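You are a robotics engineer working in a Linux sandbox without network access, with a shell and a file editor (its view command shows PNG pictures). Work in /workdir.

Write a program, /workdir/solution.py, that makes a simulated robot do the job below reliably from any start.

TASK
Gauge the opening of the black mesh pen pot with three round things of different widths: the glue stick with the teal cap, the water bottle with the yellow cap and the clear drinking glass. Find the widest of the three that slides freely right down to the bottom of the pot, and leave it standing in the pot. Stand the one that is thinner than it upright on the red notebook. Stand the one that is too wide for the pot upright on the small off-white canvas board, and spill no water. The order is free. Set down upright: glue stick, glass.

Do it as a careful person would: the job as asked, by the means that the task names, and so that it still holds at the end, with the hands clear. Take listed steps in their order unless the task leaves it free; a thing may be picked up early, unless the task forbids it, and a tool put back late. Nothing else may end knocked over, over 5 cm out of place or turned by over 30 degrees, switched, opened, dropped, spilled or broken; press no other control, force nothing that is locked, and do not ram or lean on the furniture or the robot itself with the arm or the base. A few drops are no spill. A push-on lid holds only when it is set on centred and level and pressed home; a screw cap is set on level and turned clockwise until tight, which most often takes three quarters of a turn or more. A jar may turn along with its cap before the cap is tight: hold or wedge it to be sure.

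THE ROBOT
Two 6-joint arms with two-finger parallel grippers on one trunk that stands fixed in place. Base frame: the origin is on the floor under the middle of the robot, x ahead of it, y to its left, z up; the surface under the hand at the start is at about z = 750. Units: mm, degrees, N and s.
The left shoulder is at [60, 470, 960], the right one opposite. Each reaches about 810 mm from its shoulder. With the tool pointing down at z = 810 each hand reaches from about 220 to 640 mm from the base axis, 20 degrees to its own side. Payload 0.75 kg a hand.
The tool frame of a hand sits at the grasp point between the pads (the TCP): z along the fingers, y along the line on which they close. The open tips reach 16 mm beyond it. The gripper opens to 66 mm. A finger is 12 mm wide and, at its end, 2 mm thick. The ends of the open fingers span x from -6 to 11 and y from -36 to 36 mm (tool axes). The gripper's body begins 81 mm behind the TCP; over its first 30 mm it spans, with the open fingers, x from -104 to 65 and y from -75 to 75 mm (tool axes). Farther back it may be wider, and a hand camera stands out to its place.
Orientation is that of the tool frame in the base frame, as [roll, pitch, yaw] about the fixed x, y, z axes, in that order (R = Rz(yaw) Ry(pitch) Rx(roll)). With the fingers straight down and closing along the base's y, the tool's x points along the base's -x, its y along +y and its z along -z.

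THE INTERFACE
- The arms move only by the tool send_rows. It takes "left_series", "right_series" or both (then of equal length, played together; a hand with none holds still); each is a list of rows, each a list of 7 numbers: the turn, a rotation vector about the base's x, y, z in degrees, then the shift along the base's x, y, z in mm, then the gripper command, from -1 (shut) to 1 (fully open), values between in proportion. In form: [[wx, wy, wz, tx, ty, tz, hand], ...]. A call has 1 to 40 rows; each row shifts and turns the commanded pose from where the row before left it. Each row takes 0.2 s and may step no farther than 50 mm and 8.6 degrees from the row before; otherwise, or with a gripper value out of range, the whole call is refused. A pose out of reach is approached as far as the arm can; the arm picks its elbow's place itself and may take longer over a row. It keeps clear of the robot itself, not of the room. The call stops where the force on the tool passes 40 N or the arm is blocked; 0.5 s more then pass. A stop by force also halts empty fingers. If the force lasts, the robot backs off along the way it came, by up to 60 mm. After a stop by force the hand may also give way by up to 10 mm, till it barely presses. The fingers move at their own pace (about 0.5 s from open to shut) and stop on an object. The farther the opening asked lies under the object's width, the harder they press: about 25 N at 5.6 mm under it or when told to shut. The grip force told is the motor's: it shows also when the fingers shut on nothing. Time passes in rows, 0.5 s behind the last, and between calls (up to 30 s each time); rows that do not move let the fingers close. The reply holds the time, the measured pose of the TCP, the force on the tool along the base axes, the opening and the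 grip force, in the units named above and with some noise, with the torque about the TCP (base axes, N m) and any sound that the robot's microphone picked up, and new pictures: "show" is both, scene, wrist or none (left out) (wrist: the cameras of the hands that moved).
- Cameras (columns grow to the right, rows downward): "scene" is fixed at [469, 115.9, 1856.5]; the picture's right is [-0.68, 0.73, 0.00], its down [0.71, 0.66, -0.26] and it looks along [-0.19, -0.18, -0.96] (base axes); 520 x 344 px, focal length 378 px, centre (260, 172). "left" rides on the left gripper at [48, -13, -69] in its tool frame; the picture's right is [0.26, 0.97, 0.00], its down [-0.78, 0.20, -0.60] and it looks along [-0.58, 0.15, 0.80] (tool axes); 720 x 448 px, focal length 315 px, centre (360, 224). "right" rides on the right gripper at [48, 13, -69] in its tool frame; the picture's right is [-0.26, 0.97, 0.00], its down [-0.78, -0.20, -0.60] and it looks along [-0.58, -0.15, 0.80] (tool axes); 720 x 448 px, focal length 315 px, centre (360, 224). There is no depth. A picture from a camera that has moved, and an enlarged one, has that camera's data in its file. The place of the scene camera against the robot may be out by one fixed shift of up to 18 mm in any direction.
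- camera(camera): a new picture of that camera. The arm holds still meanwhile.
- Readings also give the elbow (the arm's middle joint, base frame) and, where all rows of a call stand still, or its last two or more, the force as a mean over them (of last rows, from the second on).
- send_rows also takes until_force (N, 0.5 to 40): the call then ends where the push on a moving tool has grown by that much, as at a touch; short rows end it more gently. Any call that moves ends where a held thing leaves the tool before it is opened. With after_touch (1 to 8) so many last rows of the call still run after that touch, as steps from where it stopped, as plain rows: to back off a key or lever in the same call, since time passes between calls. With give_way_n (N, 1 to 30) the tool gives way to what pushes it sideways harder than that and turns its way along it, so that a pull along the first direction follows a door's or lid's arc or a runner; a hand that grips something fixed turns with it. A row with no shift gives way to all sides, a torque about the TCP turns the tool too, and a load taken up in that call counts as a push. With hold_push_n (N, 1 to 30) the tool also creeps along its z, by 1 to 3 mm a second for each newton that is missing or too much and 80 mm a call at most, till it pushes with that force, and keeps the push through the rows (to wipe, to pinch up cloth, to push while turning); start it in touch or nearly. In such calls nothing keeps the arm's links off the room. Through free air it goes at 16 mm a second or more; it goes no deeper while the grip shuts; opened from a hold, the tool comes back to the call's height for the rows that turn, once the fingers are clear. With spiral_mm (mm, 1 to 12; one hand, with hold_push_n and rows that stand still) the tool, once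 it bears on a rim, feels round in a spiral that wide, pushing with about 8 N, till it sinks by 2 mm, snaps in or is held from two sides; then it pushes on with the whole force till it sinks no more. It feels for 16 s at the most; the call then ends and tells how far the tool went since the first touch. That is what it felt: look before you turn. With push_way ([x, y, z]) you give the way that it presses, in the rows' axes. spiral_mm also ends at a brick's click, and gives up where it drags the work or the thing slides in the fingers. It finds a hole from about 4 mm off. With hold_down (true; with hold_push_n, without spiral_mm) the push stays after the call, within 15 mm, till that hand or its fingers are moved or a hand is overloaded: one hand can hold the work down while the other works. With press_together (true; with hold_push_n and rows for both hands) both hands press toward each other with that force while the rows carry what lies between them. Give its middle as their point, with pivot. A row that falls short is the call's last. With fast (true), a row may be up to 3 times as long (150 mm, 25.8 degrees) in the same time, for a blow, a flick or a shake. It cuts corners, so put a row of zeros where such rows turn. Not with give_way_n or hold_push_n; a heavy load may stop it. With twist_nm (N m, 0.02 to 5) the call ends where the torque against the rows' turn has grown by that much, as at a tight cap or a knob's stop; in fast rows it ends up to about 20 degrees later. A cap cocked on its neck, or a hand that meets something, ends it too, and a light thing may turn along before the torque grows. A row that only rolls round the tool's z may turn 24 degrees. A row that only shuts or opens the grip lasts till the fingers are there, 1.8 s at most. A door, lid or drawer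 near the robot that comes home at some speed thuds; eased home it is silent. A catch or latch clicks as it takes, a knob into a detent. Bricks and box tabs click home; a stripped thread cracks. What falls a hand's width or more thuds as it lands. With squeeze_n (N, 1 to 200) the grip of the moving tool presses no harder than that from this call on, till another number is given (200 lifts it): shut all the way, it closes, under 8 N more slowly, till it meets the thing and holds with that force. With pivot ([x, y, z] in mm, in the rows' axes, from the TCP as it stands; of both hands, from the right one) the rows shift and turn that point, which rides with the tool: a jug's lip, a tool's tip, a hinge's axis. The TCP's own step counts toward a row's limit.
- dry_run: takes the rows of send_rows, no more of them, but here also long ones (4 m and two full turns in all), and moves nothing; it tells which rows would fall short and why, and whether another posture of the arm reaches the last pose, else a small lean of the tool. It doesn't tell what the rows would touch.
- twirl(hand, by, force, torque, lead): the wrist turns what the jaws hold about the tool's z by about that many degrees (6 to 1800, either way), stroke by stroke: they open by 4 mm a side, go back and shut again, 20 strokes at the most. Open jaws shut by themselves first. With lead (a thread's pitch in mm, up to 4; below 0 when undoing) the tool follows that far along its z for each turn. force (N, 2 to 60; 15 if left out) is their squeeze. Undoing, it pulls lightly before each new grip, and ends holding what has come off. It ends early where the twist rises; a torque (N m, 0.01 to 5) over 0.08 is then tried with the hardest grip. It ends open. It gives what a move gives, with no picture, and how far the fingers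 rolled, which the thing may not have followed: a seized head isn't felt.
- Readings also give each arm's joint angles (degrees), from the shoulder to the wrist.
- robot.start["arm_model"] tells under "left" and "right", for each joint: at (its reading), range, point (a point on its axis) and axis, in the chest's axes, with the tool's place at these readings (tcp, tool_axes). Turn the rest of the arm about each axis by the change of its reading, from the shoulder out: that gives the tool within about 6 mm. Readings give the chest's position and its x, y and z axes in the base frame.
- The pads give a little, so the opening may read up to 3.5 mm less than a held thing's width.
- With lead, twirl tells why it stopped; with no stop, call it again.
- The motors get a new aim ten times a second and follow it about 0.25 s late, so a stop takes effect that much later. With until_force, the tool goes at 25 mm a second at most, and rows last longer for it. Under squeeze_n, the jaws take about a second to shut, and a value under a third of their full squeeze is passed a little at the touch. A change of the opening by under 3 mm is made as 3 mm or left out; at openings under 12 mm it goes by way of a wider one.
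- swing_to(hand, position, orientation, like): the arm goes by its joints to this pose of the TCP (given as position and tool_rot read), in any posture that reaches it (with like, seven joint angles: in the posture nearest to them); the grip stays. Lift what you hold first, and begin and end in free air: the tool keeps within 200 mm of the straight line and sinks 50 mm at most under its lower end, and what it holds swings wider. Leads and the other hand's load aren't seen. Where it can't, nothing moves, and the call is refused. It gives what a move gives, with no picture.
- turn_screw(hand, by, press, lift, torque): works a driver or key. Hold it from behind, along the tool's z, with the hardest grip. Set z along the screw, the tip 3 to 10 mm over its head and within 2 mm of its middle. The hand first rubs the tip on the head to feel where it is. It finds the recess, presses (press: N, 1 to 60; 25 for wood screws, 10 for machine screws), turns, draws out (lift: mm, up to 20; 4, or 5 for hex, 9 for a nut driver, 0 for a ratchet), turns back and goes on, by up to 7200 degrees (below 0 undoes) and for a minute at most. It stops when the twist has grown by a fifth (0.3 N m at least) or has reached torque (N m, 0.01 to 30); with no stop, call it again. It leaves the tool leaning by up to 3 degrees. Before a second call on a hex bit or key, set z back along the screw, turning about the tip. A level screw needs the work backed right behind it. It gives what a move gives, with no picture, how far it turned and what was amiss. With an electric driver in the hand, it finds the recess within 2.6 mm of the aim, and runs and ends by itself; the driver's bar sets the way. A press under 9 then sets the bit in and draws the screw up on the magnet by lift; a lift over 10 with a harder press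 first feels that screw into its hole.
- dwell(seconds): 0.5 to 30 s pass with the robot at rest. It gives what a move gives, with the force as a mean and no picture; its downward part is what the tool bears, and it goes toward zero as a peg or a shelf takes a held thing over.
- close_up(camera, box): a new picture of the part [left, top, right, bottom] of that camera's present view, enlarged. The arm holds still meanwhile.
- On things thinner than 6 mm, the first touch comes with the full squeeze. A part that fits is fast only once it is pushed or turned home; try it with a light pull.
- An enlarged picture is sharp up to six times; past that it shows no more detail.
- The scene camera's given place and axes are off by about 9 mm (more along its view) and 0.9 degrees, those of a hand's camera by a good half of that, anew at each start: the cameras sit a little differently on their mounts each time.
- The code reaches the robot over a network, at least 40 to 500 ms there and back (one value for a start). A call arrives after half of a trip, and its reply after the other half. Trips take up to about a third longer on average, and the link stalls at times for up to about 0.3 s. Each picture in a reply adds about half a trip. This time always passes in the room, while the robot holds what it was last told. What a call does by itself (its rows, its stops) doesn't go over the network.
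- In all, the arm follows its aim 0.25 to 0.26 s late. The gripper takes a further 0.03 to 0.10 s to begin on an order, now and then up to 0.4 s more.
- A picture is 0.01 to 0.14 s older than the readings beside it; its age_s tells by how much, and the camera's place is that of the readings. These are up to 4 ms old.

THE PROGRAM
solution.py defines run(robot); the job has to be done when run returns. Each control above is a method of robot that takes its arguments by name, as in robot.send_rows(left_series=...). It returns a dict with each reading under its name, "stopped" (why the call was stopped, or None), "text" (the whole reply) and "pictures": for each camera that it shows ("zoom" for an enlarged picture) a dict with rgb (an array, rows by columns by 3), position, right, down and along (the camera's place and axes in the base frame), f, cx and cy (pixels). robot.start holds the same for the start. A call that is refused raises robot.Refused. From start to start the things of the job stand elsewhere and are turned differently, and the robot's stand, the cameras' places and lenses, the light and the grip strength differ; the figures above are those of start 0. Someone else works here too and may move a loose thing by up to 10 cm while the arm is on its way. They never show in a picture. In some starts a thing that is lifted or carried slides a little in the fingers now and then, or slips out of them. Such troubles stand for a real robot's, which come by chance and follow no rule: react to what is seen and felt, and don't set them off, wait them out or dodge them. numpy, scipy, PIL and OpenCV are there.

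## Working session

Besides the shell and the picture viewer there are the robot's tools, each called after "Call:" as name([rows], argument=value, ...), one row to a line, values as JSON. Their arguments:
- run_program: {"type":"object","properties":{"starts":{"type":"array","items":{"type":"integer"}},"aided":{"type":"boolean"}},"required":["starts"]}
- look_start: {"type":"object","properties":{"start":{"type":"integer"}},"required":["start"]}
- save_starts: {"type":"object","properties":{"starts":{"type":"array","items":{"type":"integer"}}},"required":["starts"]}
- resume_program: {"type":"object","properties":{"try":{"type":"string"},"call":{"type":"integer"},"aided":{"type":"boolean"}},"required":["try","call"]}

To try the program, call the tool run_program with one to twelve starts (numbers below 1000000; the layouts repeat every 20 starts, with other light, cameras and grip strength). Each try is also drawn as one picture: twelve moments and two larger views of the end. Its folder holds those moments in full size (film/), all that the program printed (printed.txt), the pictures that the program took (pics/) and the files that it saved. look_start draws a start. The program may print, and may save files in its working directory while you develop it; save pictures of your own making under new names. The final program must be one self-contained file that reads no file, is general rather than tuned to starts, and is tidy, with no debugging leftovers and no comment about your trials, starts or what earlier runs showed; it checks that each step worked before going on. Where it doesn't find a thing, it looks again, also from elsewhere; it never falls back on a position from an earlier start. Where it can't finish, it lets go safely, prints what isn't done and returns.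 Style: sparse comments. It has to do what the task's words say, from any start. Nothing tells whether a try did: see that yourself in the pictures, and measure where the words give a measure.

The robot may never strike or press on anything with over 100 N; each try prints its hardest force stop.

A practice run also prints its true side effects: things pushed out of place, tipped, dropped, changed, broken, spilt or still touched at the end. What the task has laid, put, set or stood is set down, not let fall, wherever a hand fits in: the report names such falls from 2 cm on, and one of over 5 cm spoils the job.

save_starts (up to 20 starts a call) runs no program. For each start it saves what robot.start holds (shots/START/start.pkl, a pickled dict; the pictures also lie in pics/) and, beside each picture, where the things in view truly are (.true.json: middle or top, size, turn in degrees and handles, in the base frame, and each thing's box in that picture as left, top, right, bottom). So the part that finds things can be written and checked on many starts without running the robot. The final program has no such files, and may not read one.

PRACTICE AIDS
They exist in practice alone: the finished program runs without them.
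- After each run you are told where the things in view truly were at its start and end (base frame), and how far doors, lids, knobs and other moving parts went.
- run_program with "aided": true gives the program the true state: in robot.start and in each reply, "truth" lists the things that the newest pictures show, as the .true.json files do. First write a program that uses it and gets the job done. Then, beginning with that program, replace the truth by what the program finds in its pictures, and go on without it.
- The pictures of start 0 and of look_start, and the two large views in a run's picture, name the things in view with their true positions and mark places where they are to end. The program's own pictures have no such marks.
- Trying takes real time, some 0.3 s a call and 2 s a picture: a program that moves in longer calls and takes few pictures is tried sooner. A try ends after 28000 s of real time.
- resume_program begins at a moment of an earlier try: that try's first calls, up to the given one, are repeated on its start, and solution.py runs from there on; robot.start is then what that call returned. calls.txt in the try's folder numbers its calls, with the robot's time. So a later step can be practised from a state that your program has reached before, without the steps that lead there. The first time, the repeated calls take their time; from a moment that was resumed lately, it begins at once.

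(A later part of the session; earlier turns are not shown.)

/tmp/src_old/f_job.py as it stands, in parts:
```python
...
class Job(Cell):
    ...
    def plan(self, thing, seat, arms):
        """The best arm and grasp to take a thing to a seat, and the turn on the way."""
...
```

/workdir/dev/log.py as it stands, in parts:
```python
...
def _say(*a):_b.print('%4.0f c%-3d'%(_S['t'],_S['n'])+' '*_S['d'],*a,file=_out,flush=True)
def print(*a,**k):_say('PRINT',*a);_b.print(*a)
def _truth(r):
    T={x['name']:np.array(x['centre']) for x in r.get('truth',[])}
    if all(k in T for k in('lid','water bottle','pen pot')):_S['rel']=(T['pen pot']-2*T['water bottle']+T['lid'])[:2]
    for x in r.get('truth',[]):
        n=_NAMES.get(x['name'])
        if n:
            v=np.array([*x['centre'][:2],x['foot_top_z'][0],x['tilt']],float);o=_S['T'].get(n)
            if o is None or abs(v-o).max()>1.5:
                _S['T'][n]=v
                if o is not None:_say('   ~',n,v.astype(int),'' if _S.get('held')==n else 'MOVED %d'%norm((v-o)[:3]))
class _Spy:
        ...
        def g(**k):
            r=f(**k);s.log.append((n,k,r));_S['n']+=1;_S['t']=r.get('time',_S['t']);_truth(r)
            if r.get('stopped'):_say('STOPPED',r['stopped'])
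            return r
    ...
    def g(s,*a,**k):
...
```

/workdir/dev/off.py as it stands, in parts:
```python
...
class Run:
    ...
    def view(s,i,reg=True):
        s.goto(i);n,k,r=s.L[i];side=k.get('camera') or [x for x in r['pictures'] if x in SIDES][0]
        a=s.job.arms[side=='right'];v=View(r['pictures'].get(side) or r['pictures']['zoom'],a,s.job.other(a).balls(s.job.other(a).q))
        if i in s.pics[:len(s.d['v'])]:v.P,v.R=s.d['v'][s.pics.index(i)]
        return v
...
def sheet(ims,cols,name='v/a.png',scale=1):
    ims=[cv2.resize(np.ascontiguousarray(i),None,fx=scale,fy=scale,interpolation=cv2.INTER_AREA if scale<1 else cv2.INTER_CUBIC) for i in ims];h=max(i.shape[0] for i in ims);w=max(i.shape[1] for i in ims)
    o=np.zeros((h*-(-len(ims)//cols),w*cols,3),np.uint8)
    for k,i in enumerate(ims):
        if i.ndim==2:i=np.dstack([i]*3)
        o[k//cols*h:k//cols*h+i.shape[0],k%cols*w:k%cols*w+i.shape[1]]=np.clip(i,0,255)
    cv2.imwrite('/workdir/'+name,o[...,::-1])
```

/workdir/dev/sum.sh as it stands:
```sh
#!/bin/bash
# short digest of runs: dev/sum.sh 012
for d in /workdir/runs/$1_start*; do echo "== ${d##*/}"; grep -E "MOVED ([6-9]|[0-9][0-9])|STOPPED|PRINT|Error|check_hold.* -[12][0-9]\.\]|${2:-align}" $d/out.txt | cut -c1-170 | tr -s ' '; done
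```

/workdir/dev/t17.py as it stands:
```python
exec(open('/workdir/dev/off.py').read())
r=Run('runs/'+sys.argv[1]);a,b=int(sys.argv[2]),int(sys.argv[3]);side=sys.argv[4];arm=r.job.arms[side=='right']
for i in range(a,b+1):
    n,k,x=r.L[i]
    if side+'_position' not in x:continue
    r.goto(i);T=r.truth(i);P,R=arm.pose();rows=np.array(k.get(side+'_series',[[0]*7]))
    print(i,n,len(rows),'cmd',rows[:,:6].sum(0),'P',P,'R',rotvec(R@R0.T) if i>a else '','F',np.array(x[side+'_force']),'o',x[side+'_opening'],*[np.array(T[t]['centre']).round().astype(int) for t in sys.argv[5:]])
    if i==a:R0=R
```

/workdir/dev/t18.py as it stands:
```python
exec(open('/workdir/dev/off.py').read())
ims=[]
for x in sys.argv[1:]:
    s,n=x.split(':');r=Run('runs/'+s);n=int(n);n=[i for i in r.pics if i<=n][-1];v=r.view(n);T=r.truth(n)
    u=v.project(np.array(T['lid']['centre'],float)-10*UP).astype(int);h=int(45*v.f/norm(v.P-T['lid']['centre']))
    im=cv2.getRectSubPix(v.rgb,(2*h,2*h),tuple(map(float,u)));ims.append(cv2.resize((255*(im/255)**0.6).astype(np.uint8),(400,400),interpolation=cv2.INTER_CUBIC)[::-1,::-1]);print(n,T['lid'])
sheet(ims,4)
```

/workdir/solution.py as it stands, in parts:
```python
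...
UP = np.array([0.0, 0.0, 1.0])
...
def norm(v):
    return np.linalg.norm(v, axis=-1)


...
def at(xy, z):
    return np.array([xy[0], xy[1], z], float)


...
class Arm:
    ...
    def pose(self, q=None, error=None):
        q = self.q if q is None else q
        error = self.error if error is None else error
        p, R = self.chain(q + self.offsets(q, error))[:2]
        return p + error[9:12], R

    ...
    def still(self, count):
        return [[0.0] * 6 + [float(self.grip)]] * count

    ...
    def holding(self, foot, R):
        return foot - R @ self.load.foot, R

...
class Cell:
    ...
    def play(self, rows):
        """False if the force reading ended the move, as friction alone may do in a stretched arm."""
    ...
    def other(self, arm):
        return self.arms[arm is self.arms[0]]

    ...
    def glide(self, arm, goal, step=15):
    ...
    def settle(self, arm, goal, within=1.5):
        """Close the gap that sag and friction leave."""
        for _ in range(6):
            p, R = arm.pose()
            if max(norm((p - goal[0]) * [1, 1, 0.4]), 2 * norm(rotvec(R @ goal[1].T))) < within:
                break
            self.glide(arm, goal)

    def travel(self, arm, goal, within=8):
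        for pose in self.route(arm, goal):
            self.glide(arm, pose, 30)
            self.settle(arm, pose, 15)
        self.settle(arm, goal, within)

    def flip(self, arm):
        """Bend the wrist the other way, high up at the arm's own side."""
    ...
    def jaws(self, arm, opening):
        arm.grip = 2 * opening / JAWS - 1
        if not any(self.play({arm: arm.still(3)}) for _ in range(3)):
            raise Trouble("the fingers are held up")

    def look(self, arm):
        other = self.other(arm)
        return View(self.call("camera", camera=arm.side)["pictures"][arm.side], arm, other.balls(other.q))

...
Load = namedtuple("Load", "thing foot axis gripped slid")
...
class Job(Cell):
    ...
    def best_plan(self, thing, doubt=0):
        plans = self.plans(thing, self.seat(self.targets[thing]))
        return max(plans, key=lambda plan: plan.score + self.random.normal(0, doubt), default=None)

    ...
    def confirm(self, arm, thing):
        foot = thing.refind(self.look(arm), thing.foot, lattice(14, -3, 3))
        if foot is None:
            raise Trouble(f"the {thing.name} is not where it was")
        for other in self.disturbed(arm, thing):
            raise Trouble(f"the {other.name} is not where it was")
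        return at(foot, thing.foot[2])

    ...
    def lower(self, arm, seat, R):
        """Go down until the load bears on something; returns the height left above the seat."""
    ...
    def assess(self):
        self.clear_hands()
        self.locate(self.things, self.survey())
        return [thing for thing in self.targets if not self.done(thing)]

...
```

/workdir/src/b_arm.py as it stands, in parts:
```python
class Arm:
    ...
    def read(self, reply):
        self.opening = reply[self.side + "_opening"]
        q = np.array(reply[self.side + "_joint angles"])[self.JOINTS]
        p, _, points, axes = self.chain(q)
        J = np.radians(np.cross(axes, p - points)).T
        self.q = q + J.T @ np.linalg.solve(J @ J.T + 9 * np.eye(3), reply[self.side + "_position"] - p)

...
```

Call:
run_program(starts=[101,102,104,105,107,108], aided=true)

```text
start 101: the program ran to its end; ended at 473 s after 242 calls; force stops 0; side effects: none; picture: runs/017_start101/film.png
truly, at the start (base frame, mm): glue stick middle [402.0, 141.0, 798.0], turned 16.0 degrees; notebook middle [462.0, 358.0, 756.0], turned -114.0 degrees; water bottle middle [388.0, -14.0, 856.0], turned -161.0 degrees; pen pot middle [512.0, 24.0, 799.0], turned -110.0 degrees; brush water glass middle [511.0, -241.0, 796.0], turned -130.0 degrees; small canvas board middle [463.0, -389.0, 751.0], turned -100.0 degrees; lid middle [388.0, -14.0, 960.0], turned -161.0 degrees
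truly, at the end (base frame, mm): glue stick middle [463.0, 354.0, 811.0], turned 45.0 degrees; notebook middle [462.0, 358.0, 756.0], turned -114.0 degrees; water bottle middle [513.0, 23.0, 860.0], turned -149.0 degrees; pen pot middle [512.0, 24.0, 799.0], turned -110.0 degrees; brush water glass middle [465.0, -385.0, 799.0], turned -148.0 degrees; small canvas board middle [463.0, -389.0, 751.0], turned -100.0 degrees; lid middle [513.0, 23.0, 964.0], turned -149.0 degrees; art brush middle [615.0, 350.0, 755.0], turned -91.0 degrees; white eraser middle [630.0, -305.0, 756.0], turned -65.0 degrees; green soft lead pencil middle [595.0, -450.0, 754.0], turned 86.0 degrees; art brush middle [655.0, 350.0, 755.0], turned -88.0 degrees
truly, parts that move: lamp shade turns from -50 (shut) to 50 (open) degrees: -0 at the start, -0 to -0 on the way, -0 at the end; watercolour box lid turns from 0 (shut) to 115 (open) degrees: 115 at the start, 115 to 115 on the way, 115 at the end; lamp arm turns from -25 (shut) to 45 (open) degrees: -0 at the start, -0 to -0 on the way, -0 at the end

start 102: the program ran to its end; ended at 488 s after 243 calls; force stops 0; side effects: none; picture: runs/017_start102/film.png
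truly, at the start (base frame, mm): glue stick middle [447.0, 200.0, 798.0], turned -134.0 degrees; notebook middle [321.0, 336.0, 756.0], turned -175.0 degrees; water bottle middle [458.0, -67.0, 856.0], turned -80.0 degrees; pen pot middle [417.0, 100.0, 799.0], turned -104.0 degrees; brush water glass middle [443.0, -162.0, 796.0], turned -176.0 degrees; small canvas board middle [367.0, -397.0, 751.0], turned 71.0 degrees; lid middle [458.0, -67.0, 960.0], turned -80.0 degrees; clear ruler middle [615.0, -21.0, 764.0], turned 92.0 degrees; white eraser middle [580.0, -255.0, 756.0], turned -65.0 degrees; short yellow pencil middle [626.0, -1.0, 768.0], turned 71.0 degrees; drawing of the hut middle [655.0, 0.0, 763.0], its own corners [[760.0, -149.0, 763.0], [760.0, 148.0, 763.0], [550.0, 148.0, 763.0], [550.0, -149.0, 763.0]], 100% lying open; green writing pad middle [660.0, -2.0, 761.0], turned 93.0 degrees; blue lap board middle [668.0, -1.0, 755.0], turned 91.0 degrees; lamp shade middle [684.0, 42.0, 1272.0], turned to -0.0 degrees (shut -50.0, open 50.0); art brush middle [565.0, 400.0, 755.0], turned -91.0 degrees
truly, at the end (base frame, mm): glue stick middle [323.0, 332.0, 811.0], turned -126.0 degrees; notebook middle [321.0, 336.0, 756.0], turned -175.0 degrees; water bottle middle [410.0, 95.0, 860.0], turned -71.0 degrees; pen pot middle [411.0, 99.0, 799.0], turned -104.0 degrees; brush water glass middle [367.0, -395.0, 799.0], turned 165.0 degrees; small canvas board middle [367.0, -397.0, 751.0], turned 71.0 degrees; lid middle [410.0, 95.0, 964.0], turned -71.0 degrees; art brush middle [565.0, 400.0, 755.0], turned -91.0 degrees; green soft lead pencil middle [545.0, -400.0, 754.0], turned 86.0 degrees; white eraser middle [580.0, -255.0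, 756.0], turned -65.0 degrees; art brush middle [605.0, 400.0, 755.0], turned -88.0 degrees
truly, parts that move: lamp shade turns from -50 (shut) to 50 (open) degrees: -0 at the start, -0 to -0 on the way, -0 at the end; left table drawer slides from 0 (shut) to 320 (open) mm: 0 at the start, 0 to 0 on the way, 0 at the end; watercolour box lid turns from 0 (shut) to 115 (open) degrees: 115 at the start, 115 to 115 on the way, 115 at the end; lamp arm turns from -25 (shut) to 45 (open) degrees: -0 at the start, -0 to -0 on the way, -0 at the end; right table drawer slides from 0 (shut) to 320 (open) mm: 0 at the start, 0 to 0 on the way, 0 at the end; shavings drawer slides from 0 (shut) to 50 (open) mm: 0 at the start, 0 to 0 on the way, 0 at the end; lamp switch slides from 0 (shut) to 3 (open) mm: -0 at the start, -0 to -0 on the way, -0 at the end

start 104: the program ran to its end; ended at 527 s after 245 calls; force stops 0; side effects: none; picture: runs/017_start104/film.png
truly, at the start (base frame, mm): glue stick middle [426.0, 145.0, 798.0], turned 65.0 degrees; notebook middle [415.0, 431.0, 756.0], turned -108.0 degrees; water bottle middle [353.0, -39.0, 856.0], turned 76.0 degrees; pen pot middle [484.0, 11.0, 799.0], turned 95.0 degrees; brush water glass middle [417.0, -158.0, 796.0], turned -77.0 degrees; small canvas board middle [355.0, -354.0, 751.0], turned 9.0 degrees; lid middle [353.0, -39.0, 960.0], turned 76.0 degrees; white eraser middle [580.0, -255.0, 756.0], turned -65.0 degrees; clear ruler middle [615.0, -21.0, 764.0], turned 92.0 degrees; short yellow pencil middle [626.0, -1.0, 768.0], turned 71.0 degrees; green soft lead pencil middle [545.0, -400.0, 754.0], turned 86.0 degrees
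truly, at the end (base frame, mm): glue stick middle [419.0, 428.0, 811.0], turned 99.0 degrees; notebook middle [415.0, 431.0, 756.0], turned -108.0 degrees; water bottle middle [472.0, -10.0, 860.0], turned 80.0 degrees; pen pot middle [475.0, -7.0, 799.0], turned 87.0 degrees; brush water glass middle [356.0, -351.0, 799.0], turned -106.0 degrees; small canvas board middle [355.0, -354.0, 751.0], turned 9.0 degrees; lid middle [472.0, -9.0, 964.0], turned 80.0 degrees; art brush middle [565.0, 400.0, 755.0], turned -91.0 degrees; green soft lead pencil middle [545.0, -400.0, 754.0], turned 86.0 degrees; art brush middle [605.0, 400.0, 755.0], turned -88.0 degrees; white eraser middle [580.0, -255.0, 756.0], turned -65.0 degrees
truly, parts that move: lamp shade turns from -50 (shut) to 50 (open) degrees: -0 at the start, -0 to -0 on the way, -0 at the end; watercolour box lid turns from 0 (shut) to 115 (open) degrees: 115 at the start, 115 to 115 on the way, 115 at the end; shavings drawer slides from 0 (shut) to 50 (open) mm: 0 at the start, 0 to 0 on the way, 0 at the end; lamp switch slides from 0 (shut) to 3 (open) mm: -0 at the start, -0 to -0 on the way, -0 at the end; lamp arm turns from -25 (shut) to 45 (open) degrees: -0 at the start, -0 to -0 on the way, -0 at the end

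start 105: the program ran to its end; ended at 509 s after 243 calls; force stops 0; side effects: none; picture: runs/017_start105/film.png
truly, at the start (base frame, mm): glue stick middle [480.0, 115.0, 798.0], turned -143.0 degrees; notebook middle [411.0, 309.0, 756.0], turned 33.0 degrees; water bottle middle [506.0, -165.0, 856.0], turned 49.0 degrees; pen pot middle [484.0, -3.0, 799.0], turned 170.0 degrees; brush water glass middle [393.0, -133.0, 796.0], turned 127.0 degrees; small canvas board middle [475.0, -334.0, 751.0], turned -6.0 degrees; lid middle [506.0, -165.0, 960.0], turned 49.0 degrees; white eraser middle [630.0, -355.0, 756.0], turned -65.0 degrees; clear ruler middle [665.0, -121.0, 764.0], turned 92.0 degrees; short yellow pencil middle [676.0, -101.0, 768.0], turned 71.0 degrees; drawing of the hut middle [705.0, -100.0, 763.0], its own corners [[810.0, -248.0, 763.0], [810.0, 49.0, 763.0], [600.0, 48.0, 763.0], [600.0, -249.0, 763.0]], 100% lying open; green soft lead pencil middle [595.0, -500.0, 754.0], turned 86.0 degrees; green writing pad middle [710.0, -102.0, 761.0], turned 93.0 degrees; art brush middle [615.0, 300.0, 755.0], turned -91.0 degrees; blue lap board middle [718.0, -101.0, 755.0], turned 91.0 degrees; lamp shade middle [734.0, -58.0, 1272.0], turned to -0.0 degrees (shut -50.0, open 50.0)
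truly, at the end (base frame, mm): glue stick middle [419.0, 306.0, 811.0], turned -127.0 degrees; notebook middle [411.0, 309.0, 756.0], turned 33.0 degrees; water bottle middle [482.0, -3.0, 860.0], turned 64.0 degrees; pen pot middle [484.0, -3.0, 799.0], turned 170.0 degrees; brush water glass middle [477.0, -335.0, 799.0], turned 104.0 degrees; small canvas board middle [475.0, -334.0, 751.0], turned -6.0 degrees; lid middle [482.0, -3.0, 964.0], turned 64.0 degrees; art brush middle [615.0, 300.0, 755.0], turned -91.0 degrees; white eraser middle [630.0, -355.0, 756.0], turned -65.0 degrees; art brush middle [655.0, 300.0, 755.0], turned -88.0 degrees; green soft lead pencil middle [595.0, -500.0, 754.0], turned 86.0 degrees
truly, parts that move: lamp shade turns from -50 (shut) to 50 (open) degrees: -0 at the start, -0 to -0 on the way, -0 at the end; watercolour box lid turns from 0 (shut) to 115 (open) degrees: 115 at the start, 115 to 115 on the way, 115 at the end

start 107: the program ran to its end; ended at 676 s after 328 calls; force stops 0; side effects: pen pot was pushed out of place; picture: runs/017_start107/film.png
truly, at the start (base frame, mm): glue stick middle [533.0, 98.0, 798.0], turned -70.0 degrees; notebook middle [379.0, 387.0, 756.0], turned 100.0 degrees; water bottle middle [494.0, -101.0, 856.0], turned 13.0 degrees; pen pot middle [415.0, -2.0, 799.0], turned -99.0 degrees; brush water glass middle [445.0, -217.0, 796.0], turned 11.0 degrees; small canvas board middle [386.0, -408.0, 751.0], turned -157.0 degrees; lid middle [494.0, -101.0, 960.0], turned 12.0 degrees
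truly, at the end (base frame, mm): glue stick middle [382.0, 388.0, 811.0], turned -47.0 degrees; notebook middle [379.0, 387.0, 756.0], turned 100.0 degrees; water bottle middle [403.0, -58.0, 860.0], turned -1.0 degrees; pen pot middle [403.0, -56.0, 799.0], turned -122.0 degrees; brush water glass middle [388.0, -408.0, 799.0], turned -19.0 degrees; small canvas board middle [386.0, -408.0, 751.0], turned -157.0 degrees; lid middle [403.0, -58.0, 964.0], turned -1.0 degrees; art brush middle [565.0, 300.0, 755.0], turned -91.0 degrees; white eraser middle [580.0, -355.0, 756.0], turned -65.0 degrees; art brush middle [605.0, 300.0, 755.0], turned -88.0 degrees; green soft lead pencil middle [545.0, -500.0, 754.0], turned 86.0 degrees; lamp shade middle [684.0, -58.0, 1272.0], turned to -0.0 degrees (shut -50.0, open 50.0)
truly, parts that move: lamp shade turns from -50 (shut) to 50 (open) degrees: -0 at the start, -0 to -0 on the way, -0 at the end; watercolour box lid turns from 0 (shut) to 115 (open) degrees: 115 at the start, 115 to 115 on the way, 115 at the end

start 108: the program ran to its end; ended at 482 s after 251 calls; force stops 0; side effects: none; picture: runs/017_start108/film.png
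truly, at the start (base frame, mm): glue stick middle [370.0, 64.0, 798.0], turned -143.0 degrees; notebook middle [348.0, 368.0, 756.0], turned -110.0 degrees; water bottle middle [309.0, -26.0, 856.0], turned 0.0 degrees; pen pot middle [415.0, 185.0, 799.0], turned 3.0 degrees; brush water glass middle [292.0, -124.0, 796.0], turned -117.0 degrees; small canvas board middle [373.0, -422.0, 751.0], turned 52.0 degrees; lid middle [309.0, -26.0, 960.0], turned 0.0 degrees; lamp shade middle [684.0, -8.0, 1272.0], turned to -0.0 degrees (shut -50.0, open 50.0)
truly, at the end (base frame, mm): glue stick middle [345.0, 361.0, 811.0], turned -111.0 degrees; notebook middle [348.0, 368.0, 756.0], turned -110.0 degrees; water bottle middle [416.0, 183.0, 860.0], turned 23.0 degrees; pen pot middle [415.0, 185.0, 799.0], turned 3.0 degrees; brush water glass middle [371.0, -420.0, 799.0], turned -164.0 degrees; small canvas board middle [373.0, -422.0, 751.0], turned 52.0 degrees; lid middle [416.0, 183.0, 964.0], turned 23.0 degrees; art brush middle [565.0, 350.0, 755.0], turned -91.0 degrees; white eraser middle [580.0, -305.0, 756.0], turned -65.0 degrees; green soft lead pencil middle [545.0, -450.0, 754.0], turned 86.0 degrees; art brush middle [605.0, 350.0, 755.0], turned -88.0 degrees
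truly, parts that move: lamp shade turns from -50 (shut) to 50 (open) degrees: -0 at the start, -0 to -0 on the way, -0 at the end; watercolour box lid turns from 0 (shut) to 115 (open) degrees: 115 at the start, 115 to 115 on the way, 115 at the end; lamp arm turns from -25 (shut) to 45 (open) degrees: -0 at the start, -0 to -0 on the way, -0 at the end; lamp switch slides from 0 (shut) to 3 (open) mm: -0 at the start, -0 to -0 on the way, -0 at the end; shavings drawer slides from 0 (shut) to 50 (open) mm: 0 at the start, 0 to 0 on the way, 0 at the end
```

```bash
cd /workdir && dev/sum.sh 017 "align|lower.*754"; grep -n "pot \[.*MOVED" runs/017_start10[247]/out.txt | cut -c1-120
```

```text
== 017_start101
 372 c190 align left -> True 3.5/0.75 -2.5/0.51 2.0/0.60 -1.5/0.66 [ 5.7 -1.9] true [ 3. -2.]
 401 c207 lower left [509.3 20. 754. ] -> 0.5 
== 017_start102
 219 c106 check_hold right -> False o 4.0 foot [ 441.5 -173.2 774.8] [ 1. 2. -10.]0.27
 227 c112 check_hold right -> False o 4.0 foot [ 403.1 -285.6 778.8] [ 1. 0. -11.]0.29
 231 c115 check_hold right -> True o 4.0 foot [ 381.5 -344.5 772.1] [ -2. 2. -12.]0.29
 235 c117 check_hold right -> False o 4.0 foot [ 365.2 -402.8 777.6] [ -2. 0. -10.]0.30
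 383 c191 align left -> True -1.5/0.42 -4.5/0.57 -0.5/0.60 -2.0/0.61 [ 3. -0.1] true [ 3. -3.]
 413 c208 lower left [419.3 94.8 754. ] -> 2.3 
== 017_start104
 240 c108 check_hold right -> True o 2.7 foot [ 422.4 -149.8 756.2] [ 1. 2. -13.]0.22
 243 c110 check_hold right -> False o 2.7 foot [ 423.7 -148.3 775.2] [ 2. 2. -11.]0.21
 247 c113 check_hold right -> False o 2.7 foot [ 406. -199.2 779.9] [ 2. 2. -12.]0.25
 252 c116 check_hold right -> False o 2.7 foot [ 392.6 -247.4 779.3] [ 2. 2. -12.]0.24
 256 c119 check_hold right -> False o 2.7 foot [ 376. -294.8 778.5] [ 2. 2. -12.]0.28
 261 c122 check_hold right -> False o 2.7 foot [ 357.7 -347.8 778.3] [ 2. 2. -12.]0.28
 414 c193 align left -> True 3.5/0.80 -5.5/0.50 1.0/0.69 -8.0/0.62 [ 7.8 -6.9] true [ 8. -6.]
 446 c210 lower left [489.6 17.1 754. ] -> 0.2 
 449 c211 ~ pot [475 -7 750 0] MOVED 20
== 017_start105
 399 c191 align right -> True -1.0/0.69 -2.0/0.48 0.5/0.65 -1.5/0.49 [-0.6 -1.9] true [ 2. -3.]
 431 c208 lower right [481.3 -3.9 754. ] -> 0.6 
== 017_start107
 241 c115 check_hold right -> True o 2.5 foot [ 444.1 -215.2 759.2] [ 2. 2. -11.]0.19
 243 c117 check_hold right -> False o 2.5 foot [ 444.7 -215.3 776.4] [ 2. 2. -11.]0.19
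 248 c120 check_hold right -> False o 2.5 foot [ 424.1 -281. 780. ] [ 2. 2. -11.]0.21
 252 c123 check_hold right -> False o 2.5 foot [ 404.2 -339.5 780.8] [ 2. 0. -10.]0.21
 398 c195 align right -> True -2.5/0.73 -7.0/0.77 -0.5/0.78 3.0/0.39 [-5.4 6.1] true [-6. 4.]
 429 c212 lower right [414.7 -1.6 754. ] -> 1.1 
 431 c213 ~ pot [431 -11 750 0] MOVED 16
 435 c214 ~ pot [403 -57 750 0] MOVED 53
 438 c215 ~ bottle [401 -55 851 6] MOVED 98
 449 c217 ~ bottle [ 536 -287 750 0] MOVED 288
 566 c275 align right -> True -2.0/0.72 1.0/0.74 -0.5/0.76 0.5/0.55 [ 3. -0.4] true [2. 0.]
 599 c293 lower right [402. -56.5 754. ] -> -1.2 
== 017_start108
 134 c56 align left -> True 0.5/0.65 -3.5/0.46 0.5/0.51 -3.5/0.76 [ 4.1 -2.2] true [ 4. -2.]
 162 c73 lower left [417.5 180.6 754. ] -> -0.4 
runs/017_start102/out.txt:107: 402 c201      ~ pot [415 100 750   0] MOVED 2
runs/017_start102/out.txt:110: 405 c203      ~ pot [413  99 750   0] MOVED 2
runs/017_start102/out.txt:114: 410 c206      ~ pot [411  99 750   0] MOVED 2
runs/017_start104/out.txt:115: 449 c211      ~ pot [475  -7 750   0] MOVED 20
runs/017_start107/out.txt:111: 422 c208      ~ pot [417  -3 750   0] MOVED 2
runs/017_start107/out.txt:118: 431 c213      ~ pot [431 -11 750   0] MOVED 16
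runs/017_start107/out.txt:120: 435 c214      ~ pot [403 -57 750   0] MOVED 53
```

```bash
cd /workdir && python3 dev/t17.py 017_start107 205 217 right "water bottle" lid "pen pot"; sed -n 116,130p runs/017_start107/out.txt | cut -c1-150; python3 dev/t17.py 017_start104 207 212 left "water bottle" lid "pen pot"; grep "check_hold.*o 2[5-9]" runs/01[5-7]*/out.txt | awk '{print $1,$8,$9}' | sort -u | awk '{printf "%s %s %s; ", $1,$2,$3}' | sed 's/runs.//g;s/.out.txt://g'
```

```text
205 send_rows 6 cmd [ -0.3   0.1   0.1  -0.6   0.5 -10. ] P [407.5   6.5 976.3] R  F [2.3 1.8 3.1] o 26.8 [412   0 885] [407   3 988] [415  -2 799]
206 send_rows 6 cmd [-0.2  0.1 -0.   0.2 -0.4 -8.1] P [406.9   5.5 967.8] R [-0.5  0.4 -0.1] F [3.3 3.2 2.7] o 26.8 [412  -2 877] [407   3 980] [415  -2 799]
207 send_rows 5 cmd [ 1.2 -0.9  0.   3.1  3.9  1.5] P [407.2   8.1 963.5] R [ 0.1 -0.1  0.3] F [ -8.4 -11.2   2.4] o 26.8 [413   2 872] [407   5 975] [415  -2 799]
208 send_rows 5 cmd [ -1.2   0.7  -0.6  -1.1  -5.8 -10.7] P [407.6   5.4 960.1] R [-0.3 -0.2 -0. ] F [0.9 4.3 2.9] o 26.8 [414  -2 869] [407   2 972] [417  -3 799]
209 send_rows 5 cmd [ 1.1 -0.  -0.   2.5  4.1  2.7] P [409.7   5.3 955.9] R [-0.1  0.2 -0.5] F [ -7.4 -11.4   3.2] o 26.8 [415  -2 865] [409   2 968] [417  -3 799]
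210 send_rows 5 cmd [-0.2 -0.2  0.7 -2.6  1.2 -4.1] P [407.4   7.4 953.1] R [-0.3 -0.1  0.2] F [-6.4 -9.4  3.1] o 26.8 [413   0 862] [407   4 965] [417  -3 799]
211 send_rows 5 cmd [ -0.6   0.9  -0.5  -1.4  -5.2 -10.7] P [408.4   4.9 952.8] R [ 0.6  0.1 -0.3] F [2.9 2.1 5.7] o 26.8 [413  -2 862] [408   1 965] [417  -3 799]
212 send_rows 5 cmd [-0.5 -0.9  0.5  1.1  5.1  1.6] P [408.    7.3 953.1] R [ 0.2 -0.1  0.1] F [ -7.7 -11.1   4.6] o 26.6 [413   0 862] [408   4 965] [417  -3 799]
213 send_rows 3 cmd [0. 0. 0. 0. 0. 0.] P [408.    7.4 952.9] R [0.3 0.1 0.1] F [1.3 0.  0.5] o 65.9 [429 -10 862] [423  -8 965] [431 -11 799]
214 send_rows 16 cmd [  1.1  -0.8   0.1 -47.1 -63.6  23.5] P [362.5 -54.6 956. ] R [-1.2  0.1  0.2] F [  9.   11.4 -13.3] o 65.7 [401 -55 862] [398 -48 965] [403 -57 799]
215 send_rows 12 cmd [  0.5  -0.6  -0.6   2.8   0.7 106.5] P [ 364.   -51.3 1055.6] R [-0.7  0.3  0.3] F [  0.1  -0.3 -16.6] o 65.7 [401 -55 961] [ 400  -44 1064] [402 -57 799]
216 send_rows 1 cmd [0 0 0 0 0 0] P [ 364.5  -50.8 1058.6] R [-0.4  0.1  0.3] F [  1.8   2.6 -14.1] o 65.7 [402 -54 964] [ 400  -44 1067] [402 -57 799]
217 send_rows 25 cmd [   1.5   -2.9  -43.6  256.3 -320.8    2.4] P [ 612.4 -373.5 1081.9] R [  2.2  -4.7 -43.5] F [-11.7  -0.8   3. ] o 65.7 [ 536 -287  856] [ 536 -287  960] [402 -57 799]
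 429 c212  lower right [414.7  -1.6 754. ]  -> 1.1 
 431 c213      ~ bottle [429 -10 753   4] 
 431 c213      ~ pot [431 -11 750   0] MOVED 16
 435 c214      ~ bottle [401 -55 753   4] 
 435 c214      ~ pot [403 -57 750   0] MOVED 53
 435 c214  release right ->  
 435 c214 deliver plan(water bottle 35 right cost 0.0) ->  
 438 c215    ~ bottle [401 -55 851   6] MOVED 98
 443 c216     ~ bottle [402 -54 854   6] MOVED 3
 449 c217      ~ bottle [ 536 -287  750    0] MOVED 288
 452 c218 flip right ->  
 506 c247 locate ->  stick [379.9 387.8 760.9] ottle [ 535.1 -286.   748.9] glass [ 389.8 -408.9  750. ] n pot [400.  -56.1 750. ] ebook [375. 388. 75
   TRUE stick [382 387 763   1] book [379 387 750   0] bottle [ 536 -287  750    0] pot [403 -57 750   0] glass [ 388 -408  753    0] board [ 386 -408
 506 c247 choose (water bottle) 0 -> plan(water bottle 35 right cost 0.0) 
 519 c249   flip right ->  
207 send_rows 5 cmd [ 0.1 -0.2 -0.2  0.1 -0.4 -4. ] P [493.8   9.9 955.4] R  F [-0.1 -0.6  1.1] o 26.5 [484   9 864] [487   8 967] [484  11 799]
208 send_rows 5 cmd [-1.1 -0.6  0.5  4.7 -1.8  3.1] P [495.6  10.1 953. ] R [-0.5  0.   0.3] F [-10.4  11.1   2.7] o 26.5 [485   8 861] [489   8 965] [484  11 799]
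209 send_rows 5 cmd [ 0.5 -0.3 -0.  -0.2  0.4 -4. ] P [496.5   9.6 953.2] R [-1.  -0.8  0.3] F [-8.8  8.3  3. ] o 26.5 [486   7 861] [490   8 965] [484  10 799]
210 send_rows 5 cmd [  1.7   1.6   0.   -3.8   3.7 -12.1] P [495.7  10.1 952.6] R [-0.7 -0.7  0.3] F [ 9.5 -9.6  0.3] o 26.5 [486   8 861] [489   9 964] [484  10 799]
211 send_rows 3 cmd [0. 0. 0. 0. 0. 0.] P [495.4  10.  952.9] R [-0.5 -0.9  0.3] F [-2.5  2.   1.9] o 65.9 [474  -8 861] [475  -5 964] [475  -7 799]
212 send_rows 16 cmd [ -2.   -1.1   0.  -50.6  55.2  31. ] P [445.2  65.5 964.9] R [-0.5 -0.1  0.1] F [  8.8 -10.3  -7.2] o 65.9 [472 -10 860] [472  -9 964] [475  -7 799]
015_start12 26.7 foot; 015_start12 27.0 foot; 015_start13 27.3 foot; 015_start15 26.8 foot; 015_start15 27.0 foot; 015_start16 26.4 foot; 015_start18 26.7 foot; 015_start19 26.7 foot; 016_start101 o 26.6; 016_start101 o 27.0; 016_start102 o 26.0; 016_start104 o 26.5; 016_start104 o 26.9; 016_start105 o 27.6; 016_start106 o 27.0; 016_start15 o 26.5; 016_start15 o 26.6; 017_start101 o 26.2; 017_start102 o 27.2; 017_start104 o 26.5; 017_start104 o 26.9; 017_start105 o 27.3; 017_start107 o 25.7; 017_start107 o 27.2; 017_start108 o 26.5; 017_start108 o 26.7; 
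```

View /workdir/runs/017_start107/film.png

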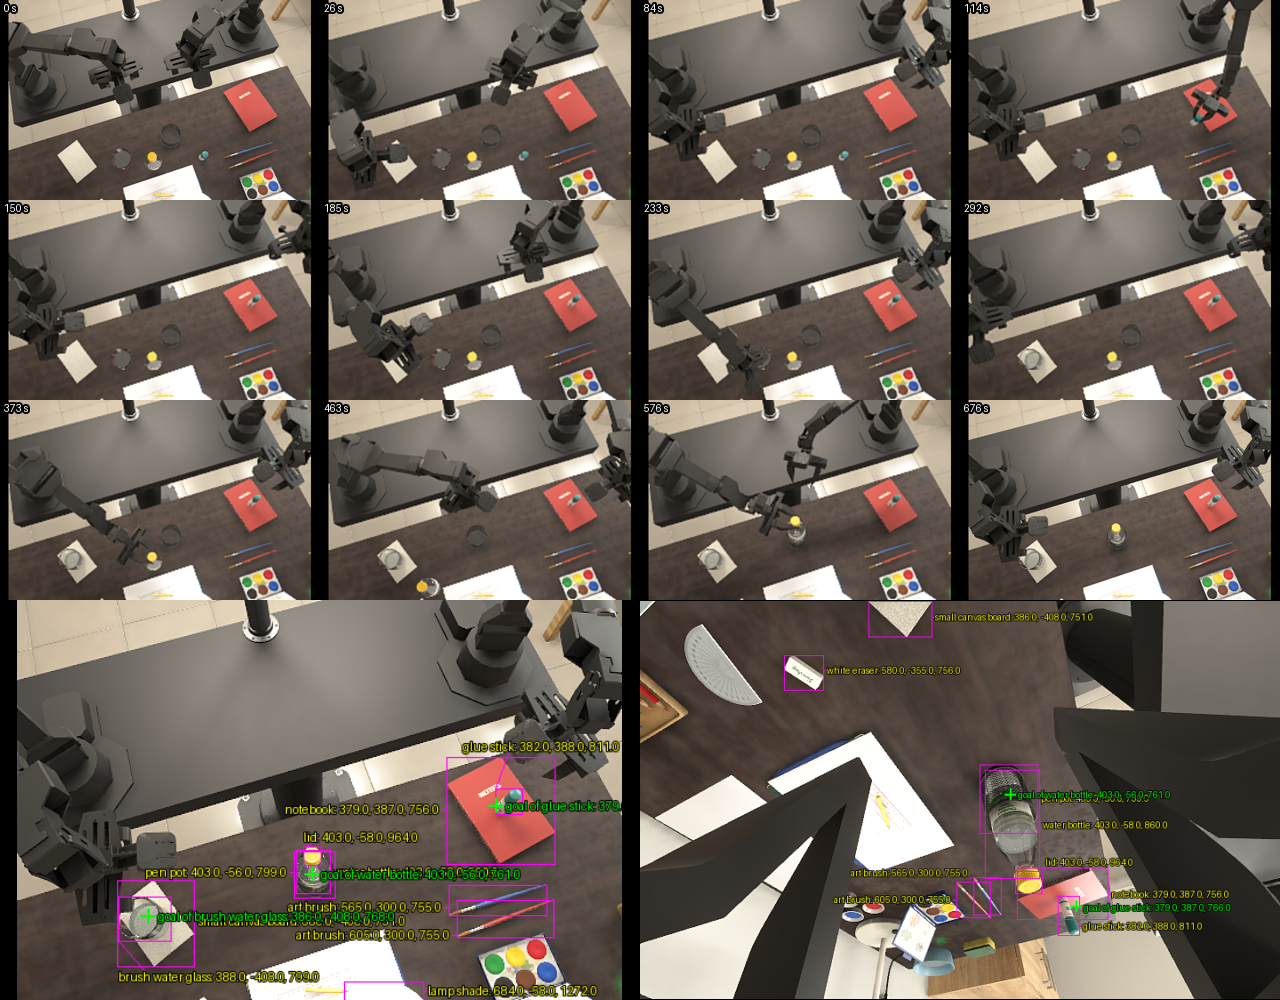

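```bash
cd /workdir && cat > dev/e6.py <<'E'


def _work(s):
    s.assess();plan=s.best_plan(s.bottle);arm,g=plan.arm,plan.grasp;b=s.bottle
    s.flip(arm);s.travel(arm,(b.foot+g.offset+g.back,g.R),4)
    b.foot=s.confirm(arm,b);T=lambda:_S['T']['bottle'].copy()
    s.glide(arm,(b.foot+g.offset+0.5*g.back,g.R),10);b.foot=s.confirm(arm,b);off=b.foot-T()[:3];_say('off',off)
    for depth,h in [(0,h) for h in (176,180,184,188,192,196,200,204,208,212)]+[(8,h) for h in (180,184,188,192,196,200)]:
        t0=T()
        if t0[3]>8:break
        goal=t0[:3]+off+h*UP-depth*g.R[:,2],g.R
        s.glide(arm,goal,10);s.settle(arm,goal,1);z=arm.pose()[0][2]-750;s.jaws(arm,0);o=arm.opening;t1=T()
        s.glide(arm,(goal[0]+18*UP,g.R),8);s.play({arm:arm.still(4)});t2=T();z2=arm.pose()[0][2]-750;o2=arm.opening
        s.look(arm)
        for _ in range(8):
            s.glide(arm,(at(goal[0],arm.pose()[0][2]-max(3,(T()[2]-750)*.7)),g.R),6)
            if T()[2]<751:break
        t3=T();s.jaws(arm,66);t4=T()
        _b.print('depth',depth,'h %d z %.1f open %.1f %.1f'%(h,z,o,o2),'close',t1-t0,'hang %.1f tilt %d'%(z2-t2[2]+750,t2[3]),'release',t4-t3)
Job.work=_work
E
cat src/*.py dev/log.py dev/e6.py | sed 's/abs(v-o).max()>1.5/abs(v-o).max()>0.5/' > solution.py
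```

```text
(no output)
```

Call:
run_program(starts=[104], aided=true)

```text
start 104: the program ran to its end; ended at 434 s after 241 calls; force stops 0; side effects: none; picture: runs/018_start104/film.png
truly, at the start (base frame, mm): glue stick middle [426.0, 145.0, 798.0], turned 65.0 degrees; notebook middle [415.0, 431.0, 756.0], turned -108.0 degrees; water bottle middle [353.0, -39.0, 856.0], turned 76.0 degrees; pen pot middle [484.0, 11.0, 799.0], turned 95.0 degrees; brush water glass middle [417.0, -158.0, 796.0], turned -77.0 degrees; small canvas board middle [355.0, -354.0, 751.0], turned 9.0 degrees; lid middle [353.0, -39.0, 960.0], turned 76.0 degrees; white eraser middle [580.0, -255.0, 756.0], turned -65.0 degrees; clear ruler middle [615.0, -21.0, 764.0], turned 92.0 degrees; short yellow pencil middle [626.0, -1.0, 768.0], turned 71.0 degrees; green soft lead pencil middle [545.0, -400.0, 754.0], turned 86.0 degrees
truly, at the end (base frame, mm): glue stick middle [426.0, 145.0, 798.0], turned 65.0 degrees; notebook middle [415.0, 431.0, 756.0], turned -108.0 degrees; water bottle middle [374.0, -54.0, 856.0], turned 75.0 degrees; pen pot middle [484.0, 11.0, 799.0], turned 95.0 degrees; brush water glass middle [417.0, -158.0, 796.0], turned -77.0 degrees; small canvas board middle [355.0, -354.0, 751.0], turned 9.0 degrees; lid middle [374.0, -54.0, 960.0], turned 76.0 degrees; clear ruler middle [615.0, -21.0, 764.0], turned 92.0 degrees; short yellow pencil middle [626.0, -1.0, 768.0], turned 71.0 degrees; drawing of the hut middle [655.0, 0.0, 763.0], its own corners [[760.0, -149.0, 763.0], [760.0, 148.0, 763.0], [550.0, 148.0, 763.0], [550.0, -149.0, 763.0]], 100% lying open; green writing pad middle [660.0, -2.0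, 761.0], turned 93.0 degrees; white eraser middle [580.0, -255.0, 756.0], turned -65.0 degrees; blue lap board middle [668.0, -1.0, 755.0], turned 91.0 degrees; green soft lead pencil middle [545.0, -400.0, 754.0], turned 86.0 degrees; protractor middle [686.0, -303.0, 751.0], turned -98.0 degrees
truly, parts that move: watercolour box lid turns from 0 (shut) to 115 (open) degrees: 115 at the start, 115 to 115 on the way, 115 at the end; lamp shade turns from -50 (shut) to 50 (open) degrees: -0 at the start, -0 to -0 on the way, -0 at the end; lamp switch slides from 0 (shut) to 3 (open) mm: -0 at the start, -0 to -0 on the way, -0 at the end
depth 0 h 176 z 179.1 open 32.8 32.8 close [1. 0. 1. 0.] hang 181.8 tilt 2 release [ 2. -3.  1. -2.]
depth 0 h 180 z 180.4 open 32.4 25.4 close [ 0. -1.  0.  0.] hang 192.0 tilt 1 release [ 1. -1.  0. -1.]
depth 0 h 184 z 184.2 open 29.2 24.6 close [1. 0. 0. 0.] hang 193.4 tilt 1 release [ 2.  0.  0. -1.]
depth 0 h 188 z 187.3 open 28.1 24.2 close [1. 0. 0. 0.] hang 194.4 tilt 1 release [ 2. -2.  0. -2.]
depth 0 h 192 z 192.9 open 24.2 24.6 close [-1.  0.  0.  1.] hang 194.4 tilt 1 release [ 1.  0.  0. -1.]
depth 0 h 196 z 196.7 open 26.5 26.5 close [0. 0. 0. 0.] hang 197.9 tilt 1 release [0. 0. 0. 0.]
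depth 0 h 200 z 198.6 open 27.3 27.3 close [1. 0. 0. 0.] hang 199.4 tilt 1 release [-2. -1.  0. -1.]
depth 0 h 204 z 204.4 open 26.9 26.9 close [1. 1. 0. 0.] hang 205.6 tilt 1 release [-1. -2.  0. -1.]
depth 0 h 208 z 207.6 open 27.3 27.3 close [0. 0. 0. 0.] hang 208.2 tilt 1 release [ 2. -1.  0. -1.]
depth 0 h 212 z 212.7 open 27.3 27.3 close [0. 0. 0. 0.] hang 213.9 tilt 1 release [ 0. -2.  0. -1.]
depth 8 h 180 z 181.2 open 33.5 27.7 close [0. 0. 0. 0.] hang 190.9 tilt 1 release [-1. -1.  0.  0.]
depth 8 h 184 z 181.5 open 33.5 33.5 close [0. 0. 0. 0.] hang 182.5 tilt 1 release [ 1. -1.  0. -1.]
depth 8 h 188 z 188.8 open 28.9 28.9 close [-1.  0.  0.  0.] hang 190.2 tilt 1 release [ 1. -1.  0. -1.]
depth 8 h 192 z 191.8 open 26.9 26.5 close [0. 1. 0. 0.] hang 194.8 tilt 0 release [ 2. -3.  1. -2.]
depth 8 h 196 z 195.5 open 26.1 26.1 close [0. 0. 0. 0.] hang 196.0 tilt 0 release [ 1. -3.  1. -1.]
depth 8 h 200 z 198.9 open 28.9 28.9 close [1. 0. 0. 0.] hang 199.9 tilt 1 release [0. 0. 0. 0.]
```

```bash
cd /workdir && cat > dev/e6.py <<'E'


def _work(s):
    s.assess();plan=s.best_plan(s.bottle);arm,g=plan.arm,plan.grasp;b=s.bottle
    s.flip(arm);s.travel(arm,(b.foot+g.offset+g.back,g.R),4)
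    b.foot=s.confirm(arm,b);T=lambda:_S['T']['bottle'].copy();home=T()
    s.glide(arm,(b.foot+g.offset+0.5*g.back,g.R),10);b.foot=s.confirm(arm,b);off=b.foot-T()[:3];_say('off',off)
    for k in range(60):
        t0=T();h=(188,191,199)[k%3]+s.random.uniform(-2,2);depth=s.random.uniform(-3,3)
        if t0[3]>8:break
        goal=t0[:3]+off+h*UP-depth*g.R[:,2]+s.random.uniform(-2,2)*g.R[:,1],g.R
        s.glide(arm,goal,10);s.settle(arm,goal,2);z=arm.pose()[0][2]-750;s.jaws(arm,0);o=arm.opening;t1=T()
        p,R=arm.pose();f=R.T@(t1[:3]+off-p);arm.load=Load(b,f,R.T@UP,f,0);b.held=(10,50)
        s.glide(arm,arm.holding(at(home+np.r_[off,0],775),g.R),8);t2=T();z2=arm.pose()[0][2]-750;o2=arm.opening
        r=s.lower(arm,at(home+np.r_[off,0],750),g.R)
        t3=T();o3=arm.opening;z3=arm.pose()[0][2]-750;s.jaws(arm,66);t4=T();arm.load=None
        _say('EXP k%d z %.1f d %.1f open %.1f %.1f %.1f'%(k%3,z,depth,o,o2,o3),'hang %.1f tilt %d end %.1f'%(z2-t2[2]+750,t2[3],z3),'release %.1f'%norm((t4-t3)[:2]),t4[3])
        if norm((t4-t3)[:2])>10:
            s.look(arm);s.look(s.other(arm))
            for dz in (-5,10):
                p,R=arm.pose();s.glide(arm,(p+dz*UP,R),6);s.jaws(arm,0);o=arm.opening;t3=T();s.jaws(arm,66);_say('EXP  again',dz,o,T()-t3)
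                if norm((T()-t3)[:2])<8:break
Job.work=_work
E
cat src/*.py dev/log.py dev/e6.py | sed 's/abs(v-o).max()>1.5/abs(v-o).max()>0.5/' > solution.py
```

```text
(no output)
```

Call:
run_program(starts=[104], aided=true)

```text
start 104: the program ran to its end; ended at 227 s after 103 calls; force stops 0; side effects: none; picture: runs/019_start104/film.png
truly, at the start (base frame, mm): glue stick middle [426.0, 145.0, 798.0], turned 65.0 degrees; notebook middle [415.0, 431.0, 756.0], turned -108.0 degrees; water bottle middle [353.0, -39.0, 856.0], turned 76.0 degrees; pen pot middle [484.0, 11.0, 799.0], turned 95.0 degrees; brush water glass middle [417.0, -158.0, 796.0], turned -77.0 degrees; small canvas board middle [355.0, -354.0, 751.0], turned 9.0 degrees; lid middle [353.0, -39.0, 960.0], turned 76.0 degrees; white eraser middle [580.0, -255.0, 756.0], turned -65.0 degrees; clear ruler middle [615.0, -21.0, 764.0], turned 92.0 degrees; short yellow pencil middle [626.0, -1.0, 768.0], turned 71.0 degrees; green soft lead pencil middle [545.0, -400.0, 754.0], turned 86.0 degrees
truly, at the end (base frame, mm): glue stick middle [426.0, 145.0, 798.0], turned 65.0 degrees; notebook middle [415.0, 431.0, 756.0], turned -108.0 degrees; water bottle middle [288.0, -59.0, 781.0], turned -120.0 degrees; pen pot middle [489.0, 12.0, 799.0], turned 96.0 degrees; brush water glass middle [417.0, -158.0, 796.0], turned -77.0 degrees; small canvas board middle [355.0, -354.0, 751.0], turned 9.0 degrees; lid middle [199.0, -6.0, 780.0], turned -120.0 degrees; clear ruler middle [615.0, -21.0, 764.0], turned 92.0 degrees; short yellow pencil middle [626.0, -1.0, 768.0], turned 71.0 degrees; drawing of the hut middle [655.0, 0.0, 763.0], its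 own corners [[760.0, -149.0, 763.0], [760.0, 148.0, 763.0], [550.0, 148.0, 763.0], [550.0, -149.0, 763.0]], 100% lying open; green writing pad middle [660.0, -2.0, 761.0], turned 93.0 degrees; white eraser middle [580.0, -255.0, 756.0], turned -65.0 degrees; blue lap board middle [668.0, -1.0, 755.0], turned 91.0 degrees; green soft lead pencil middle [545.0, -400.0, 754.0], turned 86.0 degrees; lamp shade middle [684.0, 42.0, 1272.0], turned to -0.0 degrees (shut -50.0, open 50.0)
truly, parts that move: watercolour box lid turns from 0 (shut) to 115 (open) degrees: 115 at the start, 115 to 115 on the way, 115 at the end; lamp shade turns from -50 (shut) to 50 (open) degrees: -0 at the start, -0 to -0 on the way, -0 at the end; lamp switch slides from 0 (shut) to 3 (open) mm: -0 at the start, -0 to -0 on the way, -0 at the end
```

```bash
cd /workdir && grep EXP runs/019_start104/out.txt | cut -c6- | sort -s -k3,3 | tr -s ' ' | cut -c1-110; tail -3 runs/019_start104/out.txt | cut -c1-200
```

```text
c100 EXP again -5 28.1 [-8. -4. -1. 5.]
c103 EXP again 10 0.0 [ 1. 2. -1. 0.]
c47 EXP k0 z 187.2 d -1.6 open 27.7 24.6 24.6 hang 193.0 tilt 1 end 193.0 release 2.8 0.0
c78 EXP k0 z 186.5 d -2.1 open 28.1 24.6 24.2 hang 193.0 tilt 1 end 192.9 release 2.2 0.0
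c55 EXP k1 z 187.4 d 2.0 open 28.9 24.6 25.0 hang 193.8 tilt 1 end 194.3 release 5.7 0.0
c89 EXP k1 z 188.5 d -1.6 open 25.7 24.6 25.0 hang 192.3 tilt 1 end 193.1 release 4.2 0.0
c67 EXP k2 z 196.6 d 2.3 open 25.0 25.0 25.0 hang 197.0 tilt 2 end 195.0 release 1.0 0.0
c95 EXP k2 z 196.6 d -1.8 open 26.1 26.1 26.1 hang 197.2 tilt 0 end 209.2 release 41.6 13.0
 224 c102    ~ pot [489  12 750   0] MOVED 5
 227 c103    ~ bottle [288 -59 735  90] 
 227 c103 EXP  again 10 0.0 [ 1.  2. -1.  0.]
```

```bash
cd /workdir && python3 dev/t17.py 019_start104 89 103 left "water bottle" lid; python3 dev/t18.py 019_start104:96 019_start104:97 >/dev/null; python3 - <<'E'
exec(open('/workdir/dev/off.py').read())
r=Run('runs/019_start104');sheet([r.view(96).rgb[::-1,::-1],r.view(97).rgb[::-1,::-1]],2)
E
```

```text
89 send_rows 3 cmd [0. 0. 0. 0. 0. 0.] P [360.1 -37.6 943.1] R  F [-1.3  1.1 -0.6] o 65.5 [358 -43 856] [358 -43 960]
90 send_rows 5 cmd [ -1.5  -1.4  -0.3   5.9 -10.9  31.6] P [363.3 -44.5 946.6] R [ 1.6 -0.  -0.6] F [-2.5  3.5 -9.9] o 65.5 [358 -43 856] [358 -43 960]
91 send_rows 3 cmd [0. 0. 0. 0. 0. 0.] P [364.6 -44.1 947.3] R [ 1.5  0.  -0.3] F [-0.8  2.6  0.1] o 26.1 [357 -44 857] [357 -44 960]
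92 send_rows 9 cmd [-0.1  1.1  0.4 -4.8 11.7 18.4] P [361.1 -35.5 959.2] R [2.1 1.1 0.2] F [  7.7 -13.6 -15.1] o 26.1 [353 -36 869] [354 -35 972]
93 send_rows 6 cmd [ -0.7  -0.7  -0.5   1.3  -4.9 -16.8] P [359.7 -37.3 960.1] R [ 0.3 -0.  -0.4] F [-7.2 11.4  3.1] o 26.1 [354 -40 870] [352 -36 973]
94 send_rows 5 cmd [ 0.4  0.1  0.5  2.2  1.2 -4.1] P [361.3 -36.8 959.2] R [ 0.1 -0.4 -0.1] F [-5.3  7.5  2.5] o 26.1 [356 -40 869] [354 -36 972]
95 send_rows 3 cmd [0. 0. 0. 0. 0. 0.] P [361.4 -36.7 956.7] R [ 0.5  0.3 -0.1] F [-0.6  0.6  1.2] o 65.9 [390 -16 859] [370 -27 960]
98 send_rows 5 cmd [ 0.   0.  -0.  -0.   0.1 -5. ] P [361.9 -37.2 959. ] R [-0.7 -0.7 -0.1] F [-4.9  6.5  6.2] o 65.9 [390 -15 859] [370 -26 960]
99 send_rows 3 cmd [0. 0. 0. 0. 0. 0.] P [362.7 -37.  959.2] R [-0.6 -1.   0.2] F [-3.8  8.9  2.7] o 28.1 [381 -20 858] [354 -34 957]
100 send_rows 3 cmd [0. 0. 0. 0. 0. 0.] P [362.8 -37.2 959.1] R [-0.6 -1.   0.2] F [-2.1  3.8 -1.8] o 65.9 [373 -24 857] [337 -42 953]
101 send_rows 6 cmd [-1.5 -0.9 -0.  -0.1  0.3 29.8] P [362.9 -37.7 968.1] R [-0.3 -0.7  0.1] F [-2.1  1.9 -9.4] o 65.9 [370 -21 857] [332 -36 952]
102 send_rows 3 cmd [0. 0. 0. 0. 0. 0.] P [362.9 -38.3 978.4] R [-1.4 -0.9 -0.1] F [-2.5  2.4 -3.5] o 0.0 [287 -61 781] [198  -8 781]
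103 send_rows 3 cmd [0. 0. 0. 0. 0. 0.] P [362.9 -38.3 978.4] R [-1.4 -0.9 -0.1] F [ 0.7 -1.6 -2. ] o 65.9 [288 -59 781] [199  -6 780]
```

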